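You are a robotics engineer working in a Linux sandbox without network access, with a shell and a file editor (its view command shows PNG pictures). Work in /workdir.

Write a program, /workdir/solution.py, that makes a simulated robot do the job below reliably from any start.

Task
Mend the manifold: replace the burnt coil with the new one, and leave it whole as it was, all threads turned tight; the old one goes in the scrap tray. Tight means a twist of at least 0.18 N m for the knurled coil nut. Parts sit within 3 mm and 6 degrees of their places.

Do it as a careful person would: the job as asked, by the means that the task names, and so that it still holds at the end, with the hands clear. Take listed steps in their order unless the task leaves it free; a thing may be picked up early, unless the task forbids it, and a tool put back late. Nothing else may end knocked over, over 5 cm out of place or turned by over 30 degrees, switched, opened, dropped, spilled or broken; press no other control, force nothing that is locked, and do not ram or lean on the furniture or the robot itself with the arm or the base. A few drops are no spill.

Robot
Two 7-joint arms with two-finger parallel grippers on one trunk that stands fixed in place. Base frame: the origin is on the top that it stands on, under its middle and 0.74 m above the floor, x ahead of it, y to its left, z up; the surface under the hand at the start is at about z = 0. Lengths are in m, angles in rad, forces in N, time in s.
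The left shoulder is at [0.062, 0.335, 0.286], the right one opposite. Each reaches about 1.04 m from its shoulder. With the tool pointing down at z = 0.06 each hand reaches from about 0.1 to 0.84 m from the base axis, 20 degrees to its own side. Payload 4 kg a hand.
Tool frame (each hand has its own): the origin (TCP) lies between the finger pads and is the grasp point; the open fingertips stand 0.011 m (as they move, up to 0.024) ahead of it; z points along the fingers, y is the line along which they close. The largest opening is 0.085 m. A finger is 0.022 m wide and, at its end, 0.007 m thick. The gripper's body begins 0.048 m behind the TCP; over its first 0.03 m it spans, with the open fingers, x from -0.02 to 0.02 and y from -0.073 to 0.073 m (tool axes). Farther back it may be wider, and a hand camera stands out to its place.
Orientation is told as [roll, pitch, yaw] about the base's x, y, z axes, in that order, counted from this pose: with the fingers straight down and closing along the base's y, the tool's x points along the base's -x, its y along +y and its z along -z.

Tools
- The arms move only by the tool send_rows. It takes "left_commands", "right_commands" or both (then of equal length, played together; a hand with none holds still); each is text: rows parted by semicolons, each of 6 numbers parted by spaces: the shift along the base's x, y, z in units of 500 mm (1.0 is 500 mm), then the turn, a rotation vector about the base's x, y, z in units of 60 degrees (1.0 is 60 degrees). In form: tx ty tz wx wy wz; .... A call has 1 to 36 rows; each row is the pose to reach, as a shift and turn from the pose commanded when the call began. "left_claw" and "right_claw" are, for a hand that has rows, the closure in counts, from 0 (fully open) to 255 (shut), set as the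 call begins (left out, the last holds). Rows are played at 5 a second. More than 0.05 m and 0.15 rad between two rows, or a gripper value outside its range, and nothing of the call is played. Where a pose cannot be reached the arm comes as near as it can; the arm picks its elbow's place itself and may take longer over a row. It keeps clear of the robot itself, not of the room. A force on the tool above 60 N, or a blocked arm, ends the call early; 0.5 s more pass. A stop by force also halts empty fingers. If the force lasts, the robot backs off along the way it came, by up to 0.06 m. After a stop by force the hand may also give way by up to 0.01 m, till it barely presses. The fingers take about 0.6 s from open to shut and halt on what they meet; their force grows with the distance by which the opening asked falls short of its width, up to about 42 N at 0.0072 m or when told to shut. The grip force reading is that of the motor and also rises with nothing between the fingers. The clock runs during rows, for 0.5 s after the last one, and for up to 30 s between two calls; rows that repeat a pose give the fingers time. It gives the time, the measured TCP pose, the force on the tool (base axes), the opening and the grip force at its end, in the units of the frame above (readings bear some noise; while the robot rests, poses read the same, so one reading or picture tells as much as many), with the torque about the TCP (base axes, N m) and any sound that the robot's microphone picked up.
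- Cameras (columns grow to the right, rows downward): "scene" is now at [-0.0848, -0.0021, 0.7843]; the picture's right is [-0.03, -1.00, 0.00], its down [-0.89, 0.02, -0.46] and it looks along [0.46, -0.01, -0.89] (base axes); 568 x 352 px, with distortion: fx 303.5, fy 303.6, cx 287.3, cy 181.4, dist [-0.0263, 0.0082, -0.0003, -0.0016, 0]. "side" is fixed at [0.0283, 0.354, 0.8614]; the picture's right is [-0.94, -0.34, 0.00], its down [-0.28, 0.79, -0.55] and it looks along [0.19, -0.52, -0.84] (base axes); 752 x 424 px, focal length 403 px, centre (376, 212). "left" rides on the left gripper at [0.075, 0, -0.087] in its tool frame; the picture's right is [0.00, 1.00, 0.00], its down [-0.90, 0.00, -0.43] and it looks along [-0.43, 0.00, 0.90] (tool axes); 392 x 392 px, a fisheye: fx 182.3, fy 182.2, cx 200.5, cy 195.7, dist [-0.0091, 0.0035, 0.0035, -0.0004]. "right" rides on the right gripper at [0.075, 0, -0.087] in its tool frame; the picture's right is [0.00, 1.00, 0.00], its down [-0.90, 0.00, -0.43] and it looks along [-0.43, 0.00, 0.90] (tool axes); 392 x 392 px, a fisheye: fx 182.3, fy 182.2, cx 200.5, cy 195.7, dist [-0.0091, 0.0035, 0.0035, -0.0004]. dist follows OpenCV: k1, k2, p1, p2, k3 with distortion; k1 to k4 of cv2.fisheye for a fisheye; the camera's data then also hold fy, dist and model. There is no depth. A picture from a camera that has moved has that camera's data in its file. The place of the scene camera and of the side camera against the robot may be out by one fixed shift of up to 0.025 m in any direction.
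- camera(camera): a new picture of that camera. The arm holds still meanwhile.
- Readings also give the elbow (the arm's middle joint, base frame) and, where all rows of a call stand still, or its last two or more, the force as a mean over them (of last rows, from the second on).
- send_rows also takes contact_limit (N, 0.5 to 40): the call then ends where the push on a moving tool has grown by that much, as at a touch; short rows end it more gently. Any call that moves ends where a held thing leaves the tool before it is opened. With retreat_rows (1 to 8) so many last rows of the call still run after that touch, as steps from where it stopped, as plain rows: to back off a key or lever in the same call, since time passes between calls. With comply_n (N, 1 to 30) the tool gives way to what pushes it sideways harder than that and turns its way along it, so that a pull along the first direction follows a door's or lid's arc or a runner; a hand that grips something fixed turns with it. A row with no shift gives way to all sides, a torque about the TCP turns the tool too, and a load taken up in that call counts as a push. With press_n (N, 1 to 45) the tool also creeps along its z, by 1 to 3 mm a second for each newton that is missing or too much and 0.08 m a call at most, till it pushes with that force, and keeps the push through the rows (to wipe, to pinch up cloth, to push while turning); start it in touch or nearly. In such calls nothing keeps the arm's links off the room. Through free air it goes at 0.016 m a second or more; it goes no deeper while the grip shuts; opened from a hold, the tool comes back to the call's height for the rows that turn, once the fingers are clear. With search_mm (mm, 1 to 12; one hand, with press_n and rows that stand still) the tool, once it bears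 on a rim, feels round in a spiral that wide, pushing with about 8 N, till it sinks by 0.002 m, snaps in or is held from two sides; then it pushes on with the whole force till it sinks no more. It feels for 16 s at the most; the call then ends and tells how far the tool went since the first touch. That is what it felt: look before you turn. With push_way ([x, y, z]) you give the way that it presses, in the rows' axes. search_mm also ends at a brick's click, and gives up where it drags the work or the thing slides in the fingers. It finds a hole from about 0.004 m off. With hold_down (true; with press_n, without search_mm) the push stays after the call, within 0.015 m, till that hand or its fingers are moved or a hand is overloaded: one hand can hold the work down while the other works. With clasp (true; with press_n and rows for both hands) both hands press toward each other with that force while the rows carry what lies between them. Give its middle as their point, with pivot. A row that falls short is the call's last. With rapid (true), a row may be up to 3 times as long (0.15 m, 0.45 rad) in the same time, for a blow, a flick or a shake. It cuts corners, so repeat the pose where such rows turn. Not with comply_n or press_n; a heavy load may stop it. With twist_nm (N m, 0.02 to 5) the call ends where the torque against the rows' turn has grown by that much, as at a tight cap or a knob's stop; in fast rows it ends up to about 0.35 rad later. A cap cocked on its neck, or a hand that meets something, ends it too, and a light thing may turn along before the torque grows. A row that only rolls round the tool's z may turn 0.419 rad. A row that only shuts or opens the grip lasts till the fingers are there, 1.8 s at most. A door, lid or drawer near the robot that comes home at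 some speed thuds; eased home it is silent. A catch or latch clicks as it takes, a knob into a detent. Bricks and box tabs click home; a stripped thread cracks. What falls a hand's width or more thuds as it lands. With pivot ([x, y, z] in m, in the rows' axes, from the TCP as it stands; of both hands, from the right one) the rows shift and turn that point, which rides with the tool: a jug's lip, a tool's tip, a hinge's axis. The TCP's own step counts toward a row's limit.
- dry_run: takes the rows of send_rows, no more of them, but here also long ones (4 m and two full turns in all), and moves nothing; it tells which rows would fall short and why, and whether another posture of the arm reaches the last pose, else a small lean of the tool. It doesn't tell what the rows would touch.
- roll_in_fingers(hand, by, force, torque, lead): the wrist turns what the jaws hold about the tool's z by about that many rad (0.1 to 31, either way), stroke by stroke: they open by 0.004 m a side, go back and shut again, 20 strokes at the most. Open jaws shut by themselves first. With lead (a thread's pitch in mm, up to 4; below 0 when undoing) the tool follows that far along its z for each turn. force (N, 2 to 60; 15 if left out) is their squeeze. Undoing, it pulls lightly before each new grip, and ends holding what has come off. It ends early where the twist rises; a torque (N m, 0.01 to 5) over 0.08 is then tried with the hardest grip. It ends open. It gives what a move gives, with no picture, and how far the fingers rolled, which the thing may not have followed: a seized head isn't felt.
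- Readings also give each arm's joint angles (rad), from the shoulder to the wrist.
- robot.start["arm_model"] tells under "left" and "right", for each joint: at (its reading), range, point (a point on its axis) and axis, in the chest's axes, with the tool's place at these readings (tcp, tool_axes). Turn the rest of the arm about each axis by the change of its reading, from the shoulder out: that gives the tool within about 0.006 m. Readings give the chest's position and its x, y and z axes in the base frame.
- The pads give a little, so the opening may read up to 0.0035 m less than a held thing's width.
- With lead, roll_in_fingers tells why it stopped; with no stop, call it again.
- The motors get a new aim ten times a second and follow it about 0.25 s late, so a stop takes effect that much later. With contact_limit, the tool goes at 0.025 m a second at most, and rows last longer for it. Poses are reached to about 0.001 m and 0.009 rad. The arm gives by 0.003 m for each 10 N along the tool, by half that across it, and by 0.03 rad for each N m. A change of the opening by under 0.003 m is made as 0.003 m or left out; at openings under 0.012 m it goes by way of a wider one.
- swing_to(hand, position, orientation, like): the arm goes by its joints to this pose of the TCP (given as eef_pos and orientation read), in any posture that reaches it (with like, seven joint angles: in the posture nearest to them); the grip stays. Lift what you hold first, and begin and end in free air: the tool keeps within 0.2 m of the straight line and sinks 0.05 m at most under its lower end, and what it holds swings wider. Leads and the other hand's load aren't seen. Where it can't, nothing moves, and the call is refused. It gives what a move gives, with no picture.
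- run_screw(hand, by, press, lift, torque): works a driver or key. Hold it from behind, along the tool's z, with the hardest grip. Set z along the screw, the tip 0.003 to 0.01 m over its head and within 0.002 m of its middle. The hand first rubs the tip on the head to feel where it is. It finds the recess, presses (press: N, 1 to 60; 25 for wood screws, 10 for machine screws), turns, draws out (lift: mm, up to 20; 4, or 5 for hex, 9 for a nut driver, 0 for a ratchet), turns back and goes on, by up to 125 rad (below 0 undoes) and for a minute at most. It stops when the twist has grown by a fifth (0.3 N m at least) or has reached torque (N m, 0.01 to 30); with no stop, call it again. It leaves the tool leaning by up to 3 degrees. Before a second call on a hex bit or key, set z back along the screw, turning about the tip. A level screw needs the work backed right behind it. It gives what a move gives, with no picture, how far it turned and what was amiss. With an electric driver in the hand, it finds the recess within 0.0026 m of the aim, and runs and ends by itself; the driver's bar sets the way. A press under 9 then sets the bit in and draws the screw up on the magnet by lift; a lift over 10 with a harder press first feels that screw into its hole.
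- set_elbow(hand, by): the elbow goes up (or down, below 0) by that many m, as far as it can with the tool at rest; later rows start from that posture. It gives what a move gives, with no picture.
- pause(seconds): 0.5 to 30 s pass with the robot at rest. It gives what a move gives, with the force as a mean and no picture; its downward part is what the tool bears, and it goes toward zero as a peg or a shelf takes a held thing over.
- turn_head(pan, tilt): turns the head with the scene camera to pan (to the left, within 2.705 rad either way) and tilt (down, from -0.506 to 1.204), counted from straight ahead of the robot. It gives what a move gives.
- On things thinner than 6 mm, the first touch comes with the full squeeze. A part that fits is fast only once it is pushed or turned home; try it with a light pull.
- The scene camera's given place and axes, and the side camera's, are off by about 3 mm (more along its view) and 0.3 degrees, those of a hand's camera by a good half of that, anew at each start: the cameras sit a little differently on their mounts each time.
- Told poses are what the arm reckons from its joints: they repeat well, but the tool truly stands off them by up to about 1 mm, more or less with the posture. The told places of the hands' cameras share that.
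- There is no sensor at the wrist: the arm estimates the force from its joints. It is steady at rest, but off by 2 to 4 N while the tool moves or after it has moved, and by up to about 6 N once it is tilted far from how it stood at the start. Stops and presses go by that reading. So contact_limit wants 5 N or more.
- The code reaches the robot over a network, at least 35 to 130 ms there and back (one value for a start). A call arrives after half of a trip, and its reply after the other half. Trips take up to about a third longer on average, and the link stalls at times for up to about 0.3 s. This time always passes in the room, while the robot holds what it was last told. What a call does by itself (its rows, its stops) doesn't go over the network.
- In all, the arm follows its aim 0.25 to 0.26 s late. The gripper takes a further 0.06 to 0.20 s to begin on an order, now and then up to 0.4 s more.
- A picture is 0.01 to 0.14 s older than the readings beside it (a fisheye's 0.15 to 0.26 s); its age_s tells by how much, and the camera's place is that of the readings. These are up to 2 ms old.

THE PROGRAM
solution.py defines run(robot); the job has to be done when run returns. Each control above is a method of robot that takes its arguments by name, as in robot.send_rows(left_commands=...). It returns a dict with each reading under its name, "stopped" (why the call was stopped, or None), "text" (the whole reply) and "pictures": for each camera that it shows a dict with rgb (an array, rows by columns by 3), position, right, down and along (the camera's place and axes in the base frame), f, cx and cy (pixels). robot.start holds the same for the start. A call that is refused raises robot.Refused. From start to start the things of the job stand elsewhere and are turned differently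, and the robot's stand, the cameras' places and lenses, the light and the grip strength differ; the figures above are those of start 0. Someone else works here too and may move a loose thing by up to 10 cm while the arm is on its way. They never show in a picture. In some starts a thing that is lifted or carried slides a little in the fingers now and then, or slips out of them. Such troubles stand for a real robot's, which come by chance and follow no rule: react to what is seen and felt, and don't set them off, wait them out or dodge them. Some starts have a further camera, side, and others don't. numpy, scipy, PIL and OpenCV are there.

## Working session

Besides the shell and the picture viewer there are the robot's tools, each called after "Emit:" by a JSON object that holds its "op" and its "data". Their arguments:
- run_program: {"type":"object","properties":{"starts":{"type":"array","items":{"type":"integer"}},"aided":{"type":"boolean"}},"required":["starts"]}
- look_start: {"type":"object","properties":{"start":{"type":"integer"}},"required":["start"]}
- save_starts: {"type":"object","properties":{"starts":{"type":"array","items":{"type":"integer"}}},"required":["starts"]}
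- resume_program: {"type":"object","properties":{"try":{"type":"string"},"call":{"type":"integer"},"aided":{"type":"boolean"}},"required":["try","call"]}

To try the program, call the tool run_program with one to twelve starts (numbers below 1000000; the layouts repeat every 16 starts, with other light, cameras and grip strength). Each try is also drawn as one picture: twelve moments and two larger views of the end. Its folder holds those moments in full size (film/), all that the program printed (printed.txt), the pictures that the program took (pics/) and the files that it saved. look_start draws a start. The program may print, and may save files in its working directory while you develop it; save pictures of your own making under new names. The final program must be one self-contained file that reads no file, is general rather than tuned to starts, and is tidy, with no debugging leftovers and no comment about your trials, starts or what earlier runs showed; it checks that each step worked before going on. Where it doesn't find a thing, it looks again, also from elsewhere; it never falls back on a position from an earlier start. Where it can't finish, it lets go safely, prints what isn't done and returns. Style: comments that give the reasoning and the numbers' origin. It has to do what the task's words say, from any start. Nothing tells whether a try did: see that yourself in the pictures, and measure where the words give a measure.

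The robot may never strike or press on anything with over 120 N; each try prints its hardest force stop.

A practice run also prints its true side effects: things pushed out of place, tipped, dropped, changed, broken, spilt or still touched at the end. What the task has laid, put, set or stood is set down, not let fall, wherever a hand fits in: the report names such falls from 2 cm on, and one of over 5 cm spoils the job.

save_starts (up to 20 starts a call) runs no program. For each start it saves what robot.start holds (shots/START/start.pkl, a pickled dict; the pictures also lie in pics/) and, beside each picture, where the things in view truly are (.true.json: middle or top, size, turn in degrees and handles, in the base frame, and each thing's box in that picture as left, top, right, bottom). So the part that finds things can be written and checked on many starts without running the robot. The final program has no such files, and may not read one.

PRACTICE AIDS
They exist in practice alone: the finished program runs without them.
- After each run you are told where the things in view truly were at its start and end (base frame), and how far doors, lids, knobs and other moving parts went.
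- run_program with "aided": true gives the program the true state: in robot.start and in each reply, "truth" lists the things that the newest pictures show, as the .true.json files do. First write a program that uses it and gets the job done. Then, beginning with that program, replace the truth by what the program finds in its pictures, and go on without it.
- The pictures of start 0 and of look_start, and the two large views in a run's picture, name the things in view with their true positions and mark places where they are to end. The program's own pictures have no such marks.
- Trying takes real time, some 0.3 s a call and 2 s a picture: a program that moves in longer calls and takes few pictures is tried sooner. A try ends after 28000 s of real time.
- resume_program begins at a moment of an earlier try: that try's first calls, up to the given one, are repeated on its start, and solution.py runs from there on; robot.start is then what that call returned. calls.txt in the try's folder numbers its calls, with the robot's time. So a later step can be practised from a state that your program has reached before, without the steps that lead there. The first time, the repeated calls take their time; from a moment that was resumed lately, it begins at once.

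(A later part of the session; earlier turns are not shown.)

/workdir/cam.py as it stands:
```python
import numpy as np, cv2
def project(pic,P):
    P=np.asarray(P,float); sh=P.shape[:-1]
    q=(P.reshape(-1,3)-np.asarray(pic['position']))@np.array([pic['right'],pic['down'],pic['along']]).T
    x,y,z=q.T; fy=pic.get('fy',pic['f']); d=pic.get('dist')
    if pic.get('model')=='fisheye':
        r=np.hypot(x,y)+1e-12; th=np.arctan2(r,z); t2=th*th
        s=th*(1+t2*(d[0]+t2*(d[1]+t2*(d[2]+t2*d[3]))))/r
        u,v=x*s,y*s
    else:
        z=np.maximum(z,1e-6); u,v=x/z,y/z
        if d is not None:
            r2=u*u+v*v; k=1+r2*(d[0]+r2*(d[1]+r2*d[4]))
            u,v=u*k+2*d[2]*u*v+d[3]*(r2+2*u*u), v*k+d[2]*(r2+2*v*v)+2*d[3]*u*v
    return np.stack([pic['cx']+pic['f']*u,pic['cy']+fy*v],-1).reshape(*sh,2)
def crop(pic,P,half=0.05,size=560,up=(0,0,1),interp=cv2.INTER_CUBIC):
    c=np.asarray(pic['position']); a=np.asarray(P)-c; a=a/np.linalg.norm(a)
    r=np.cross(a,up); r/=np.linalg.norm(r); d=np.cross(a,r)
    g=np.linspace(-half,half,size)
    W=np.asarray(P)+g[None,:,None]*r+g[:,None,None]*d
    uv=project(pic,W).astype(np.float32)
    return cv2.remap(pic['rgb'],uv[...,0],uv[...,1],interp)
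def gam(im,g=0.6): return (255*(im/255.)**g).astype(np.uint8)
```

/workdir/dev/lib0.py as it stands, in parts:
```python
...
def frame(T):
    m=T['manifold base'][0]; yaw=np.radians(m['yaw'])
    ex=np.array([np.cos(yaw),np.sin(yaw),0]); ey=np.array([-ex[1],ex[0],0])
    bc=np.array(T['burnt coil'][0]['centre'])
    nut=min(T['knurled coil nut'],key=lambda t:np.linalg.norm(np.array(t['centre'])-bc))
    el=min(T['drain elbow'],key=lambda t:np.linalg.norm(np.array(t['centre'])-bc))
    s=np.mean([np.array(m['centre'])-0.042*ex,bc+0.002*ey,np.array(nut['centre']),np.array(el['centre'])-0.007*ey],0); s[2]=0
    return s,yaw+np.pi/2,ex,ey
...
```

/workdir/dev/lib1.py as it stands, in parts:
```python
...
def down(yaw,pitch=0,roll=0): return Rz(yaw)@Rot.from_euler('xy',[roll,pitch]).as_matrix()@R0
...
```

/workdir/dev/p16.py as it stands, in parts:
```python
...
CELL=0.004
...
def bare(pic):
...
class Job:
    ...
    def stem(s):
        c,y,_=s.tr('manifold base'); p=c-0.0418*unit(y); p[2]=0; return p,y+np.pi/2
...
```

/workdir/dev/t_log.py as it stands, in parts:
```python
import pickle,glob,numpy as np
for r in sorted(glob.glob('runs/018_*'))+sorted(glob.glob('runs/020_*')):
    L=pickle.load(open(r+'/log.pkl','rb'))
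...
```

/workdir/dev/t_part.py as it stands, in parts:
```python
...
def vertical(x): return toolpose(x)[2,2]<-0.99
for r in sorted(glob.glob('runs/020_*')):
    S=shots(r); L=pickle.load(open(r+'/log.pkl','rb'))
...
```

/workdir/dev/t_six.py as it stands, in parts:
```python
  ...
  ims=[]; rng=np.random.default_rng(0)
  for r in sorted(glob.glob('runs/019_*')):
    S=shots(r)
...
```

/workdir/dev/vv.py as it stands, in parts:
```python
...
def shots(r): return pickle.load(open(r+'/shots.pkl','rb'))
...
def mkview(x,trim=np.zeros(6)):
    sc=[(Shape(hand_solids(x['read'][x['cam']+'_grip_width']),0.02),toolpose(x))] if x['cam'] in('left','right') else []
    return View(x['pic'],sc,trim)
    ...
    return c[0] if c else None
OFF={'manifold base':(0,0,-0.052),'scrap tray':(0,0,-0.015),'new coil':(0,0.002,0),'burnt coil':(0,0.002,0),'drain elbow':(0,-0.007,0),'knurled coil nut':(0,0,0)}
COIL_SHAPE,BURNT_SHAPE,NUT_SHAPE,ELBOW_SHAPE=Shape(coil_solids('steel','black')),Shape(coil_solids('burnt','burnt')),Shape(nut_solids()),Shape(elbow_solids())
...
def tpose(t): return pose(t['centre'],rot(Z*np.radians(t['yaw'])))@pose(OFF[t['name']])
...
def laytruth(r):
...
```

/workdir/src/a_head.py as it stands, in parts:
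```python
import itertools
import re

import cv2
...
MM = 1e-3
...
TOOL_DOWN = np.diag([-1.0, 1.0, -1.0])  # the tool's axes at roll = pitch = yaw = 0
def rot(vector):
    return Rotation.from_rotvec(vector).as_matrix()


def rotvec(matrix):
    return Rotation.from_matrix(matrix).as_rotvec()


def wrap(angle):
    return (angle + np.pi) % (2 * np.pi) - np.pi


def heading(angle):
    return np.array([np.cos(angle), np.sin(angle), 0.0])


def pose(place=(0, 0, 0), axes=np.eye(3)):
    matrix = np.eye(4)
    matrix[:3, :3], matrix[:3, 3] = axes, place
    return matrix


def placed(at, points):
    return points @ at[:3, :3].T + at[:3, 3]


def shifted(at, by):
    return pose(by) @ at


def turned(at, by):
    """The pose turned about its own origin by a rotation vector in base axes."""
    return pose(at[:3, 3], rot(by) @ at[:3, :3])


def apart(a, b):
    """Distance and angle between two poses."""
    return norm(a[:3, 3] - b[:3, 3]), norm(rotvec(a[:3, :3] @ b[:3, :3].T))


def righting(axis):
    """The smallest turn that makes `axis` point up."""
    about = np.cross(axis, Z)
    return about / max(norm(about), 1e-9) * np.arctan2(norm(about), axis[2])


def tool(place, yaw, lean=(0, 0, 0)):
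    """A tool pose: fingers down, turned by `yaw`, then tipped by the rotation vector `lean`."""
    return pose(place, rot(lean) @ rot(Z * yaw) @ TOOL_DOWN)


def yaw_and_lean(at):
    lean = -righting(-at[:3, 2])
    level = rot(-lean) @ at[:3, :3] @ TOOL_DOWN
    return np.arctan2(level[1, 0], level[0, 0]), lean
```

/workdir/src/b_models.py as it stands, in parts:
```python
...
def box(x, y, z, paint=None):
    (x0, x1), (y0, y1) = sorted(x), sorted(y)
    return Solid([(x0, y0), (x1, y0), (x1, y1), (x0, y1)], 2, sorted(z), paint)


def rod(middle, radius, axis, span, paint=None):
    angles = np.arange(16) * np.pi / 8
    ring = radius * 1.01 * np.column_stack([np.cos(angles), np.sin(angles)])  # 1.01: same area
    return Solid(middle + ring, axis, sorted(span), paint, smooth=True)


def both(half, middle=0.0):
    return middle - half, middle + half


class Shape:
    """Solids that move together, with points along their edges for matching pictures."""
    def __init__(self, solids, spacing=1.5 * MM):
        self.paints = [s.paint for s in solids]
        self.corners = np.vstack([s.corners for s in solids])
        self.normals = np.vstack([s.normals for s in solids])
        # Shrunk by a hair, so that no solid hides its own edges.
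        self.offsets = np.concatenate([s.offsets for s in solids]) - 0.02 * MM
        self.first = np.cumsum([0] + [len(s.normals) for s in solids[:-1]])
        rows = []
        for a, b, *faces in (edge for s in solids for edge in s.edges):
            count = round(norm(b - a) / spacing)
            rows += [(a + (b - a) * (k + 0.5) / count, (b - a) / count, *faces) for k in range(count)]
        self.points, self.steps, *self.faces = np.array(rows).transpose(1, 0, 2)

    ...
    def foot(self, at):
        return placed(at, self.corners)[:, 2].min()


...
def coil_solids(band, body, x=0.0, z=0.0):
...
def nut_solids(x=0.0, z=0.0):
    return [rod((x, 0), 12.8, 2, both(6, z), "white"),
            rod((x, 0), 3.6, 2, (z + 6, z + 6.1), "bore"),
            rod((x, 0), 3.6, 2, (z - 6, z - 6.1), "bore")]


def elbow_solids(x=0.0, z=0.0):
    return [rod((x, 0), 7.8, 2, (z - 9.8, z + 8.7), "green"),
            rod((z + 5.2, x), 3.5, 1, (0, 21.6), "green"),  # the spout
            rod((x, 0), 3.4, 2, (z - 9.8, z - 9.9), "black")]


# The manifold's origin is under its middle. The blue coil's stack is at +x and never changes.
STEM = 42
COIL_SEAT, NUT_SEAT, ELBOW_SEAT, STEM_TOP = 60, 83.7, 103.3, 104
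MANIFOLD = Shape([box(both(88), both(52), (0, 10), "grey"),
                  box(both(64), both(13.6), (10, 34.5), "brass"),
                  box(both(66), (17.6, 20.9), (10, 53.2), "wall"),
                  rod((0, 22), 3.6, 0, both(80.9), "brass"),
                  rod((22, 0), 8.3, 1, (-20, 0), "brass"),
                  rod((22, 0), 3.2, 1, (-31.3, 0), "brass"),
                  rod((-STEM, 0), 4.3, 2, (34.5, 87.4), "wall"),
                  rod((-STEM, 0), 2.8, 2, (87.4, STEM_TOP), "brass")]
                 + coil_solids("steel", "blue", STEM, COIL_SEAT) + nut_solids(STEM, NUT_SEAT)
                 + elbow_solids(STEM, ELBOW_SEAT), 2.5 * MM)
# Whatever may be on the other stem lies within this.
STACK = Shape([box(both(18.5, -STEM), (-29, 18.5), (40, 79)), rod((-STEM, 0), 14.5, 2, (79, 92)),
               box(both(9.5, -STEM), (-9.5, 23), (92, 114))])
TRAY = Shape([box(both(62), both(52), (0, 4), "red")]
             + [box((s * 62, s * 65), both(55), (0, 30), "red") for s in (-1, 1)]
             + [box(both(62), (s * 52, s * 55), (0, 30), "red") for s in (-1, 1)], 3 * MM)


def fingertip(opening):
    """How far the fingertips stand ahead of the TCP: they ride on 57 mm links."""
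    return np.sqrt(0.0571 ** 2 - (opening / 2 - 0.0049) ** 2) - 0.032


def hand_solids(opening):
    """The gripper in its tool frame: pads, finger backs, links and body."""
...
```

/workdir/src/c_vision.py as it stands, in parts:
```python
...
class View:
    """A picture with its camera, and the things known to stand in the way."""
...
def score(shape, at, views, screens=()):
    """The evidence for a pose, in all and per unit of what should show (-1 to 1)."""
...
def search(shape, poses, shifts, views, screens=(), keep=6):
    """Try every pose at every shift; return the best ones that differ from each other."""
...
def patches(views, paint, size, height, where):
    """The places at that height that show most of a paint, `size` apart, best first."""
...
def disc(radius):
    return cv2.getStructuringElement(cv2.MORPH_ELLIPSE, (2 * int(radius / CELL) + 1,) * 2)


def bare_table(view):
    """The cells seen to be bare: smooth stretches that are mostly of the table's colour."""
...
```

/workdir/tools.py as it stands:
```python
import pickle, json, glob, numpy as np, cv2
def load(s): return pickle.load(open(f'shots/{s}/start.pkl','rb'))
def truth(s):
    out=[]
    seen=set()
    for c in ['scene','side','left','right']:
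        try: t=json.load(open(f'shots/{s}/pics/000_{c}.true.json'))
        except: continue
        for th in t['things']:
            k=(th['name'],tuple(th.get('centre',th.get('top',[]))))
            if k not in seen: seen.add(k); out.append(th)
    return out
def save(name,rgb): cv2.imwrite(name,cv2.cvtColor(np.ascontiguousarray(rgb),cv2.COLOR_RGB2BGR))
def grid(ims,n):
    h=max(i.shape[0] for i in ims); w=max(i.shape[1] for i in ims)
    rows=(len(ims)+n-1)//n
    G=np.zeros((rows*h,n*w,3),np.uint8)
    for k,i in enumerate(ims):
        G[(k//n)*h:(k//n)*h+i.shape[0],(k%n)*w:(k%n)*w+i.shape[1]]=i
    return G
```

```bash
cd /workdir && cat > dev/t_room.py <<'EOF'
from vv import *
ims=[]
for r in sorted(glob.glob('runs/018_*'))+sorted(glob.glob('runs/019_*'))+sorted(glob.glob('runs/020_*')):
    x=[x for x in shots(r) if x['tag']=='survey' and x['cam']=='left'][0]; v=mkview(x)
    m=bare_table(v)
    tall=cv2.morphologyEx((~m).astype(np.uint8),cv2.MORPH_OPEN,disc(0.1))>0
    where=ndimage.distance_transform_edt(tall)*CELL<0.03; out=[]
    for name,paint,size,key in (('manifold base','blue',0.05,(42,0,60)),('manifold base','green',0.05,(42,0,108)),('manifold base','brass',0.1,(0,0,30)),('manifold base','grey',0.15,(0,0,10)),('scrap tray','red',0.1,(0,0,10)),('new coil','black',0.04,(0,0,0))):
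        T=placed(tpose(laytruth(r)[name]),np.array(key)*MM); P=patches([v],paint,size,T[2],where); d=norm(P[:,:2]-T[:2],axis=1); out.append('%s %d/%d %.0f'%(paint,d.argmin(),len(P),d.min()*1e3) if len(P) else paint+' none')
    print(r[5:],' | '.join(out))
EOF
python3 dev/t_room.py
```

```text
018_start0 blue 0/2 13 | green 0/3 4 | brass 7/8 21 | grey 1/10 50 | red 0/3 3 | black 3/48 16
018_start1 blue 0/1 11 | green 1/2 10 | brass 6/7 11 | grey 0/8 52 | red 0/3 21 | black 11/36 18
018_start10 blue 0/4 14 | green 0/3 4 | brass 8/12 30 | grey 1/8 52 | red 0/1 2 | black 4/49 9
018_start11 blue 0/1 12 | green 1/2 8 | brass 7/8 27 | grey 1/8 49 | red 0/3 31 | black 9/32 11
018_start2 blue 0/4 18 | green 4/6 7 | brass 1/13 19 | grey 4/12 55 | red 0/2 7 | black 27/49 15
018_start3 blue 0/1 10 | green 0/2 2 | brass 8/9 31 | grey 0/6 50 | red 0/2 18 | black 6/36 15
018_start4 blue 0/2 17 | green 1/2 9 | brass 6/9 23 | grey 0/9 47 | red 0/2 14 | black 2/44 23
018_start5 blue 1/3 13 | green 1/5 8 | brass 7/12 177 | grey 5/9 49 | red 0/2 35 | black 32/54 18
018_start6 blue 1/4 11 | green 1/5 7 | brass 7/12 199 | grey 3/9 47 | red 0/2 11 | black 8/49 15
018_start7 blue 0/7 8 | green 2/7 4 | brass 1/14 16 | grey 5/17 44 | red 0/4 11 | black 51/56 14
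018_start8 blue 0/1 12 | green 0/2 4 | brass 7/10 28 | grey 0/10 44 | red 0/6 18 | black 3/33 12
018_start9 blue 0/5 12 | green 0/5 5 | brass 2/9 26 | grey 1/9 53 | red 0/2 18 | black 4/55 9
019_start22 blue 2/4 15 | green 0/5 7 | brass 11/12 57 | grey 4/11 47 | red 0/2 11 | black 15/60 18
019_start26 blue 0/3 14 | green 0/2 4 | brass 7/10 28 | grey 0/10 49 | red 0/4 4 | black 3/36 13
019_start28 blue 1/4 13 | green 0/4 1 | brass 2/10 26 | grey 1/14 59 | red 0/4 4 | black 11/50 18
019_start29 blue 0/1 16 | green 1/2 8 | brass 6/9 25 | grey 0/6 48 | red 0/1 17 | black 7/32 13
019_start30 blue 1/10 16 | green 0/7 1 | brass 5/13 46 | grey 4/13 56 | red 0/4 8 | black 34/64 10
019_start31 blue 0/1 14 | green 0/3 6 | brass 6/9 34 | grey 2/11 51 | red 0/3 4 | black 24/48 12
019_start33 blue 0/1 11 | green 1/2 6 | brass 6/7 19 | grey 0/8 50 | red 0/2 22 | black 15/35 18
019_start39 blue 1/7 8 | green 2/8 2 | brass 2/11 13 | grey 3/11 56 | red 0/2 5 | black 24/58 21
020_start1 blue 0/1 11 | green 1/2 10 | brass 6/7 15 | grey 0/8 52 | red 0/3 21 | black 10/40 18
020_start11 blue 0/1 12 | green 1/2 8 | brass 7/9 27 | grey 1/8 51 | red 0/3 31 | black 9/29 12
020_start13 blue 0/2 16 | green 1/2 8 | brass 6/9 21 | grey 0/10 54 | red 0/3 18 | black 10/36 14
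020_start15 blue 0/1 10 | green 0/2 6 | brass 6/11 28 | grey 0/11 51 | red 0/5 13 | black 21/38 13
020_start22 blue 2/5 15 | green 0/5 7 | brass 8/11 173 | grey 3/9 50 | red 0/2 11 | black 15/59 18
020_start31 blue 0/4 14 | green 0/4 6 | brass 9/14 34 | grey 3/9 44 | red 0/4 4 | black 65/71 13
020_start6 blue 1/4 11 | green 0/6 4 | brass 11/13 49 | grey 4/7 44 | red 0/2 7 | black 11/62 15
020_start8 blue 0/1 12 | green 1/2 4 | brass 6/8 25 | grey 0/11 44 | red 0/4 22 | black 1/29 15
```

```bash
cd /workdir && cat > src/d_things.py <<'EOF'
# ---------------------------------------------------------------- things

FACES = [np.eye(3), rot(X * np.pi)] + [rot(axis * np.pi / 2) for axis in (X, -X, Y, -Y)]
# A part that rests half on an 8 mm board or plate is tipped by about 22 degrees.
TIPS = [np.eye(3)] + [rot(axis * 0.38) for axis in (X, -X, Y, -Y)]
# Expected errors of a rough pose: shifts, then turns.
LEVEL = np.array([5 * MM, 5 * MM, 2 * MM, 0, 0, 0.1])
FREE = np.array([5 * MM, 5 * MM, 5 * MM, 0.25, 0.25, 0.25])


def yaws(count):
    return [rot(Z * angle) for angle in np.arange(count) * 2 * np.pi / count]


def lattice(radius, step, heights=(0.0,)):
    span = np.arange(-radius, radius + step / 2, step)
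    return np.array(list(itertools.product(span, span, heights)))


def tilt(at):
    return np.arccos(np.clip(at[2, 2], -1, 1))


def levelled(at):
    """The pose tipped onto the face that is most nearly down."""
    up = at[:3, abs(at[2, :3]).argmax()]
    return turned(at, righting(up * np.sign(up[2])))


class Thing:
    """Something that stands level on the table. `cue` is a paint and a place on it that has it."""

    def __init__(self, name, solids, cue, spacing=2.5 * MM):
        self.name, self.shape = name, Shape(solids, spacing)
        self.paint, self.mark = cue[0], np.array(cue[1]) * MM
        self.at = None  # its pose, while that is known
        self.last = np.array([0.2, 0.0, 0.0])  # where to look first otherwise

    def attitudes(self):
        return yaws(24)

    def lose(self):
        if self.at is not None:
            self.last, self.at = self.at[:3, 3], None

    def sightings(self, views, screens, where):
        """Rough poses from distant views, likeliest first."""
        found = []
        for place in patches(views, self.paint, 0.04, self.mark[2], where):
            poses = [pose(place - axes @ (self.mark * [1, 1, 0]) - Z * self.mark[2] * self.on_foot, axes)
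                     for axes in self.attitudes()]
            at = search(self.shape, poses, lattice(0.03, 0.003), views, screens, keep=1)[0]
            at = fit(self.shape, at, views, LEVEL, screens, reaches=(2, 1.5, 1))
            total, share = score(self.shape, at, views, screens)
            if share > 0.15:
                found.append((total, at))
        return [at for _, at in sorted(found, key=lambda entry: -entry[0])]

    on_foot = True

    def recognise(self, guess, views, screens):
        """The exact pose from close views, or None if it isn't there."""
        poses = [turned(guess, Z * angle) for angle in np.linspace(-0.3, 0.3, 7)]
        near = search(self.shape, poses, lattice(0.012, 0.002), views, screens, keep=1)
        fits = [fit(self.shape, at, views, LEVEL, screens) for at in (guess, *near)]
        at = max(fits, key=lambda at: score(self.shape, at, views, screens)[0])
        return shifted(at, -Z * at[2, 3]) if score(self.shape, at, views, screens)[1] > 0.35 else None


class Part(Thing):
    """A part of the stack on the stem.

    `seat` is the height of its middle there. `spans` are the ways to close the jaws on it:
    direction, middle and width. The fingertips go `reach` beyond that middle. All are in mm.
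    """

    on_foot = False

    def __init__(self, name, solids, paint, seat, spans, reach, round=False):
        self.half = np.ptp(Shape(solids).corners[:, 2]) / 2
        super().__init__(name, solids, (paint, (0, 0, self.half / MM)), 1.5 * MM)
        self.seat, self.round = seat * MM, round
        self.views = []
        self.grips = []
        for (across, middle, width), sign, angle in itertools.product(spans, (1, -1), np.arange(24) * np.pi / 12):
            ahead = rot(across * angle) @ (Y if across[2] else -Z)
            axes = np.column_stack([np.cross(sign * across, ahead), sign * across, ahead])
            place = np.array(middle) * MM - ahead * (fingertip(width * MM) - reach * MM)
            first = not across[2] if round else across[0] == 1
            self.grips.append(Grip(pose(place, axes), width * MM, first, first and not angle))

    def attitudes(self):
        return [yaw @ face for face in FACES[::2] for yaw in yaws(16)]

    def recognise(self, guess, views, screens):
        shape = self.shape
        poses = [pose(guess[:3, 3], yaw @ tip @ face) for face in FACES for tip in TIPS for yaw in yaws(24)]
        found = search(shape, poses, lattice(0.018, 0.002, np.arange(-0.014, 0.04, 0.002)), views, screens, keep=8)
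        fits = [fit(shape, at, views, FREE, screens) for at in (guess, *found)]
        fits += [fit(shape, levelled(at), views, LEVEL, screens, reaches=(2, 1.5, 1, 1)) for at in fits]
        if self.round:  # alike both ways up
            fits = [at @ pose(axes=FACES[1]) if at[2, 2] < 0 else at for at in fits]

        def merit(at):
            # Of poses that look much alike, the level, the upright and the expected one are likelier.
            shift, turn = apart(at, guess)
            likely = [apart(at, levelled(at))[1] < 1e-3, tilt(at) < 0.5, shift < 0.004 and turn < 0.3]
            return score(shape, at, views, screens)[0] * (1 + 0.06 * sum(likely)) * (shape.foot(at) > -0.005)

        at = max(fits, key=merit)
        total, share = score(shape, at, views, screens)
        if share < 0.3 or total < 30:
            return None
        # Heights are good to 2 mm or so, so what is nearly on the table is on it.
        return shifted(at, -Z * shape.foot(at)) if shape.foot(at) < 0.004 else at


class Room:
    """How high things stand on the table."""

    CLUTTER = 0.04  # for what isn't bare table, nor tall, nor known
    TALL = 0.28  # the leaflet on its stand is 0.265 high

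    def __init__(self, things):
        self.things = things
        self.bare = np.zeros(GRID.shape[:2], bool)
        self.tall = np.full(self.bare.shape, self.TALL)

    def survey(self, views):
        self.bare = np.any([bare_table(view) for view in views], 0)
        # Only a tall thing (or the table's end) hides a patch 0.2 m wide. The leaflet leans
        # away from the robot, by 1 in 1.6; 1 in 2 leaves a margin.
        hidden = cv2.morphologyEx(np.uint8(~self.bare), cv2.MORPH_OPEN, disc(0.1)) > 0
        rows = np.arange(len(hidden))[:, None]
        depth = (rows - np.maximum.accumulate(np.where(hidden, 0, rows))) * CELL
        self.tall = np.minimum(2 * depth, self.TALL)

    def screens(self, *without):
        return [(thing.shape, thing.at) for thing in self.things if thing.at is not None and thing not in without]

    def heights(self, margin, without=None, clutter=True):
        heights = np.maximum(self.tall, self.CLUTTER * ~self.bare * clutter)
        for shape, at in self.screens(without):
            for solid in shape.solids:
                corners = placed(at, solid.corners)
                outline = cv2.convexHull(np.int32(np.column_stack(cells(corners)[::-1])))
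                heights = np.maximum(heights, cv2.fillConvexPoly(np.zeros_like(heights), outline, corners[:, 2].max()))
        return cv2.dilate(heights, disc(margin))


def cells(points):
    index = np.rint((points - GRID[0, 0]) / CELL).astype(int)
    return tuple(index[..., k].clip(0, GRID.shape[k] - 1) for k in (0, 1))


def clearance(heights, at, points):
    points = placed(at, points)
    return (points[:, 2] - heights[cells(points)]).min()


EOF
cat > src/e_arm.py <<'EOF'
# ---------------------------------------------------------------- moving


class Setback(Exception):
    """Something went wrong that a fresh look and another try may put right."""


def line(stops, step=0.04, turn=0.13):
    """Poses along straight lines through the stops, within a row's limits (0.05 m, 0.15 rad)."""
    poses = []
    for a, b in zip(stops, stops[1:]):
        shift, spin = b[:3, 3] - a[:3, 3], rotvec(b[:3, :3] @ a[:3, :3].T)
        count = int(np.ceil(max(norm(shift) / step, norm(spin) / turn, 1)))
        poses += [turned(shifted(a, shift * t), spin * t) for t in np.arange(1, count + 1) / count]
    return poses


class Arm:
    """One arm. Rows count from the commanded pose, which no reading tells: it is kept in `aim`."""

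    # From the arm's model: upper arm, forearm, wrist joint to TCP, and the shoulder's height.
    UPPER, FORE, WRIST, SHOULDER = 0.421, 0.314, 0.31, 0.286
    # The tool's roll against the arm's plane, short of the last joint's ends.
    ROLL = (0.4, 5.9)

    def __init__(self, robot, side, readings):
        self.robot, self.side, self.readings = robot, side, readings
        self.sign = 1 if side == "left" else -1
        self.base = np.array([0.062, 0.335 * self.sign, 0.0])
        self.aim = self.at
        self.trim = np.zeros(6)
        self.parked = False
        self.hold = None

    def read(self, key):
        return self.readings[f"{self.side}_{key}"]

    @property
    def at(self):
        return pose(self.read("eef_pos"), Rotation.from_euler("xyz", self.read("orientation")).as_matrix() @ TOOL_DOWN)

    def call(self, name, **arguments):
        reply = getattr(self.robot, name)(**arguments)
        self.readings.update(reply)
        return reply

    def bearing(self, place):
        x, y, _ = place - self.base
        return np.hypot(x, y), np.arctan2(y, x)

    def strain(self, place):
        """How far a place lies outside the ring that the hand reaches well, pointing down."""
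        return max(0.0, abs(self.bearing(place)[0] - 0.48) - 0.22)

    def wrist(self, at):
        """The wrist's distance, bearing and height from the shoulder, and the tool's roll."""
        place = placed(at, -Z * self.WRIST)
        distance, bearing = self.bearing(place)
        return distance, bearing, place[2] - self.SHOULDER, (yaw_and_lean(at)[0] - bearing) % (2 * np.pi)

    def likely(self, at):
        """A quick first test of reach, to spare dry runs."""
        distance, _, height, roll = self.wrist(at)
        return 0.22 < np.hypot(distance, height) < self.UPPER + self.FORE - 0.01 and self.ROLL[0] < roll < self.ROLL[1]

    def arc(self, stops):
        """Poses through the stops that go round the arm's column and keep the roll off its ends."""
        def polar(at):
            _, bearing, _, roll = self.wrist(at)
            return np.array([*self.bearing(at[:3, 3]), at[2, 3], bearing + roll, *yaw_and_lean(at)[1]])

        poses = [stops[0]]
        for a, b in itertools.pairwise(map(polar, stops)):
            count = int(np.ceil(max(norm((b - a) / [0.04, 0.08, 0.04, 0.125, 0.125, 0.125, 1]), 1)))
            for distance, bearing, height, yaw, *lean in np.linspace(a, b, count + 1)[1:]:
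                poses.append(tool(self.base + distance * heading(bearing) + Z * height, yaw, lean))
        return poses

    def rows(self, poses):
        rows, last = [], np.zeros(3)
        for at in poses:
            spin = rotvec(at[:3, :3] @ self.aim[:3, :3].T)
            other = spin * (1 - 2 * np.pi / max(norm(spin), 1e-9))  # the same turn, past half a circle
            last = min(spin, other, key=lambda v: norm(v - last))
            rows.append(" ".join(f"{v:.6f}" for v in (*(at - self.aim)[:3, 3] / 0.5, *last / np.radians(60))))
        return {f"{self.side}_commands": "; ".join(rows)}

    def reachable(self, poses):
        """How many of the poses are reached in turn, by dry run, and whether the last is out of all reach."""
        picks = np.unique(np.linspace(0, len(poses) - 1, 36).astype(int))
        text = self.robot.dry_run(**self.rows([poses[k] for k in picks]))["text"]
        short = re.search(r"row (\d+)", text)
        return picks[int(short[1]) - 1] if short else len(poses), "no clear posture" in text

    def play(self, poses, **options):
        """Follow the poses. Returns whether a touch or twist that was asked for ended that."""
        for first in range(0, len(poses), 36):
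            batch = poses[first:first + 36]
            reply = self.call("send_rows", **self.rows(batch), **options)
            text = reply["text"]
            if "lies on the row's line" in text:
                way = (batch[-1] - self.aim)[:3, 3]
                self.aim = shifted(self.aim, way * ((self.at - self.aim)[:3, 3] @ way) / (way @ way))
            elif reply["stopped"] or "out of reach" in text or "press_n" in options:
                self.aim = self.at
            else:
                self.aim = batch[-1]
            if "out of reach" in text or "left the tool" in text:
                raise Setback(text.splitlines()[-1])
            if reply["stopped"]:
                if "asked" in reply["stopped"] or "search_mm" in options:
                    return True
                raise Setback(reply["stopped"])
        return False

    def go(self, *stops, step=0.04, **options):
        return self.play(line([self.aim, *stops], step), **options)

    def settle(self):
        """Poses are reached to about 1 mm and 0.009 rad; more than that means `aim` has drifted."""
        goal = self.aim
        shift, turn = apart(self.at, goal)
        if shift > 0.0012 or turn > 0.012:
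            self.aim = self.at
            self.go(goal)

    def swing(self, distance, bearing):
        """Go high above the table by the joints, which also brings the elbow back to the top."""
        height = 0.42
        rise = height + self.WRIST - self.SHOULDER
        elbow = np.arccos((distance ** 2 + rise ** 2 - self.UPPER ** 2 - self.FORE ** 2) / (2 * self.UPPER * self.FORE))
        shoulder = np.arctan2(distance, rise) - np.arctan2(self.FORE * np.sin(elbow), self.UPPER + self.FORE * np.cos(elbow))
        place = self.base + distance * heading(bearing) + Z * height
        reply = self.call("swing_to", hand=self.side, position=place.tolist(), orientation=[0.0, 0.0, wrap(bearing + np.pi)],
                          like=[-self.sign * bearing, shoulder, 0.0, elbow, 0.0, np.pi - shoulder - elbow, 0.0])
        self.aim = self.at if reply["stopped"] else tool(place, bearing + np.pi)
        if reply["stopped"]:
            raise Setback(reply["stopped"])

    def raise_elbow(self):
        self.call("set_elbow", hand=self.side, by=0.3)

    def grip(self, opening):
        counts = int(round(np.clip(1 - opening / 0.085, 0, 1) * 255))
        self.play([self.aim] * 3, **{f"{self.side}_claw": counts})

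    def look(self):
        self.call("pause", seconds=0.7)  # pictures lag the readings, and the hand takes a moment to rest
        picture = self.robot.camera(camera=self.side)["pictures"][self.side]
        return View(picture, [(Shape(hand_solids(self.read("grip_width")), 0.05), self.at)], self.trim)

    def outline(self):
        """Points all over the hand and what it holds, in the tool's frame."""
        points = hand_outline(round(self.read("grip_width"), 3))
        return np.vstack([points, placed(self.hold.at, self.hold.part.shape.corners)]) if self.hold else points


EOF
python3 - <<'EOF'
s=open('/workdir/src/b_models.py').read()
s=s.replace("        self.paints = [s.paint for s in solids]\n","        self.solids, self.paints = solids, [s.paint for s in solids]\n")
a=s.index("# The manifold's origin"); b=s.index("def fingertip")
s=s[:a]+'''# The manifold's origin is under its middle. The blue coil's stack is at +x and never changes.
STEM = 42
COIL_SEAT, NUT_SEAT, ELBOW_SEAT, STEM_TOP = 60, 83.7, 103.3, 104


def manifold_solids():
    return [box(both(88), both(52), (0, 10), "grey"),
            box(both(64), both(13.6), (10, 34.5), "brass"),
            box(both(66), (17.6, 20.9), (10, 53.2), "wall"),
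            rod((0, 22), 3.6, 0, both(80.9), "brass"),
            rod((22, 0), 8.3, 1, (-20, 0), "brass"),
            rod((22, 0), 3.2, 1, (-31.3, 0), "brass"),
            rod((-STEM, 0), 4.3, 2, (34.5, 87.4), "wall"),
            rod((-STEM, 0), 2.8, 2, (87.4, STEM_TOP), "brass"),
            *coil_solids("steel", "blue", STEM, COIL_SEAT),
            *nut_solids(STEM, NUT_SEAT), *elbow_solids(STEM, ELBOW_SEAT)]


def tray_solids():
    return ([box(both(62), both(52), (0, 4), "red")]
            + [box((s * 62, s * 65), both(55), (0, 30), "red") for s in (-1, 1)]
            + [box(both(62), (s * 52, s * 55), (0, 30), "red") for s in (-1, 1)])


'''+s[b:]
s=s.rstrip()+'''


CAMERA = np.array([0.075, 0, -0.087])


@functools.cache
def hand_outline(opening):
    """Points all over the gripper, its camera and the wrist behind them."""
    shape = Shape(hand_solids(opening) + [box((40, 100), both(22), (-125, -72)), rod((0, 0), 48, 2, (-360, -150))], 8 * MM)
    return np.vstack([shape.corners, shape.points])


'''
open('/workdir/src/b_models.py','w').write(s)
s=open('/workdir/src/a_head.py').read()
s=s.replace("import itertools\nimport re\n","import functools\nimport itertools\nimport re\nfrom collections import namedtuple\n")
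open('/workdir/src/a_head.py','w').write(s)
EOF
```

```text
(no output)
```

```bash
cd /workdir && cat dev/events.py | head -40; python3 dev/events.py runs/018_* runs/020_* 2>&1 | cut -c1-220 | head -50
```

```text
import sys,pickle,glob,numpy as np
from scipy.spatial.transform import Rotation as Rot
for run in sys.argv[1:]:
    L=pickle.load(open(run+'/log.pkl','rb')); print('==',run)
    prev={}
    for d in L:
        if 'left_eef_pos' not in d or not d.get('truth'): continue
        T=d['truth']; items={}
        blue=[t for t in T if t['name']=='blue coil']
        if blue: bl=np.array(blue[0]['centre'])
        for t in T:
            if 'centre' not in t: continue
            n=t['name']
            if n in('knurled coil nut','drain elbow'):
                if np.linalg.norm((np.array(t['centre'])-bl)[:2])<0.015: continue
            elif n not in('new coil','burnt coil','scrap tray','manifold base','spare coil board'): continue
            items[n]=t
        for n,t in items.items():
            c=np.array(t['centre']); held=None
            for h in('left','right'):
                R=Rot.from_euler('xyz',d[h+'_orientation']).as_matrix()@np.diag([-1,1,-1]); loc=R.T@(c-d[h+'_eef_pos'])
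                if np.linalg.norm(loc)<0.04 and d[h+'_finger_force']>10 and d[h+'_grip_width']>0.005 and n not in('manifold base',): 
                    wd={'new coil':.0333,'burnt coil':.0333,'knurled coil nut':.0256,'drain elbow':.0158}.get(n,0)
                    if abs(d[h+'_grip_width']-wd)<0.003: held=(h,loc,(t['yaw']-np.degrees(d[h+'_orientation'][2]))%360)
            if n in prev:
                pc,pt,ph,pn=prev[n]
                if held and ph and held[0]==ph[0]:
                    dy=(held[2]-ph[2]+180)%360-180
                    if np.linalg.norm(held[1]-ph[1])>0.0016 or abs(t['tilt']-pt['tilt'])>1 or abs(dy)>3: print('  #%d %s slid in hand'%(d['n'],n),((held[1]-ph[1])*1000).round(1),'dyaw %.0f tilt %d->%d'%(dy,pt['tilt'],t['tilt']),d['call'],'z',d[held[0]+'_eef_pos'][2])
                elif not held and (np.linalg.norm(c-pc)>0.0025 or abs((t['yaw']-pt['yaw']+180)%360-180)>4):
                    print('  #%d(%d) %s'%(d['n'],pn,n),'LEFT HAND' if ph else 'moved',pc,pt['yaw'],pt['tilt'],'->',c,t['yaw'],t['tilt'],'tcp',np.round(d['left_eef_pos'],2),np.round(d['right_eef_pos'],2))
            prev[n]=(c,t,held,d['n'])
== runs/018_start0
  #143(141) new coil moved [0.092 0.227 0.022] 87.0 18 -> [0.093 0.249 0.018] 87.0 0 tcp [0.05 0.81 0.42] [0.09 0.22 0.06]
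== runs/018_start1
  #33 drain elbow slid in hand [ 1.  -1.9 -0.6] dyaw -20 tilt 0->0 send_rows z 0.0595
  #128 new coil slid in hand [ 0.3 -0.5  1.9] dyaw 0 tilt 0->0 send_rows z 0.0759
  #231 drain elbow slid in hand [-0.4 -0.1 -2.6] dyaw 0 tilt 0->1 send_rows z 0.1446
== runs/018_start10
== runs/018_start11
  #33 drain elbow slid in hand [ 1.2  2.4 -0.6] dyaw 22 tilt 0->1 send_rows z 0.0596
  #152(150) new coil LEFT HAND [ 0.296 -0.158  0.058] -116.0 0 -> [ 0.278 -0.194  0.018] -20.0 92 tcp [ 0.27 -0.1   0.19] [ 0.05 -0.81  0.42]
== runs/018_start2
== runs/018_start3
== runs/018_start4
== runs/018_start5
== runs/018_start6
  #84 knurled coil nut slid in hand [-1.9  0.3 -0.9] dyaw 0 tilt 1->0 send_rows z 0.1899
  #185 knurled coil nut slid in hand [ 0.2 -0.3  0.9] dyaw -5 tilt 0->0 send_rows z 0.104
== runs/018_start7
  #48 knurled coil nut slid in hand [-1.4  1.2  0.2] dyaw 1 tilt 0->0 send_rows z 0.1024
  #52 knurled coil nut slid in hand [-1.7  0.9 -1. ] dyaw -1 tilt 0->0 send_rows z 0.1027
  #96 knurled coil nut slid in hand [-1.6  0.9 -0.9] dyaw 0 tilt 0->0 send_rows z 0.1112
== runs/018_start8
  #84 knurled coil nut slid in hand [ 0.4 -0.6 -0.7] dyaw -14 tilt 0->0 send_rows z 0.092
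  #126(124) new coil LEFT HAND [0.177 0.161 0.026] 69.0 0 -> [0.173 0.162 0.026] 68.0 0 tcp [0.05 0.81 0.42] [0.18 0.16 0.09]
== runs/018_start9
  #141(140) burnt coil LEFT HAND [ 0.281 -0.147  0.207] -80.0 0 -> [ 0.316 -0.183  0.023] 146.0 31 tcp [0.05 0.81 0.42] [ 0.32 -0.18  0.33]
  #142(141) burnt coil moved [ 0.316 -0.183  0.023] 146.0 31 -> [ 0.324 -0.17   0.018] 146.0 0 tcp [0.05 0.81 0.42] [ 0.1 -0.6  0.3]
  #198(196) new coil moved [ 0.064 -0.239  0.022] 106.0 17 -> [ 0.067 -0.256  0.018] 106.0 0 tcp [ 0.06 -0.23  0.05] [ 0.05 -0.81  0.42]
== runs/020_start1
== runs/020_start11
== runs/020_start13
  #148 knurled coil nut slid in hand [-0.9 -1.5  0.6] dyaw -0 tilt 0->0 send_rows z 0.1072
  #168 knurled coil nut slid in hand [-0.5 -1.3  1. ] dyaw 0 tilt 1->1 send_rows z 0.112
  #172 knurled coil nut slid in hand [-0.3  2.1  0.1] dyaw 0 tilt 1->0 send_rows z 0.1898
  #238 burnt coil slid in hand [-0.5  1.2  4.9] dyaw 0 tilt 0->1 send_rows z 0.0797
== runs/020_start15
  #195 knurled coil nut slid in hand [ 0.6 -0.3 -2.9] dyaw 1 tilt 0->0 send_rows z 0.19
== runs/020_start22
== runs/020_start31
== runs/020_start6
== runs/020_start8
```

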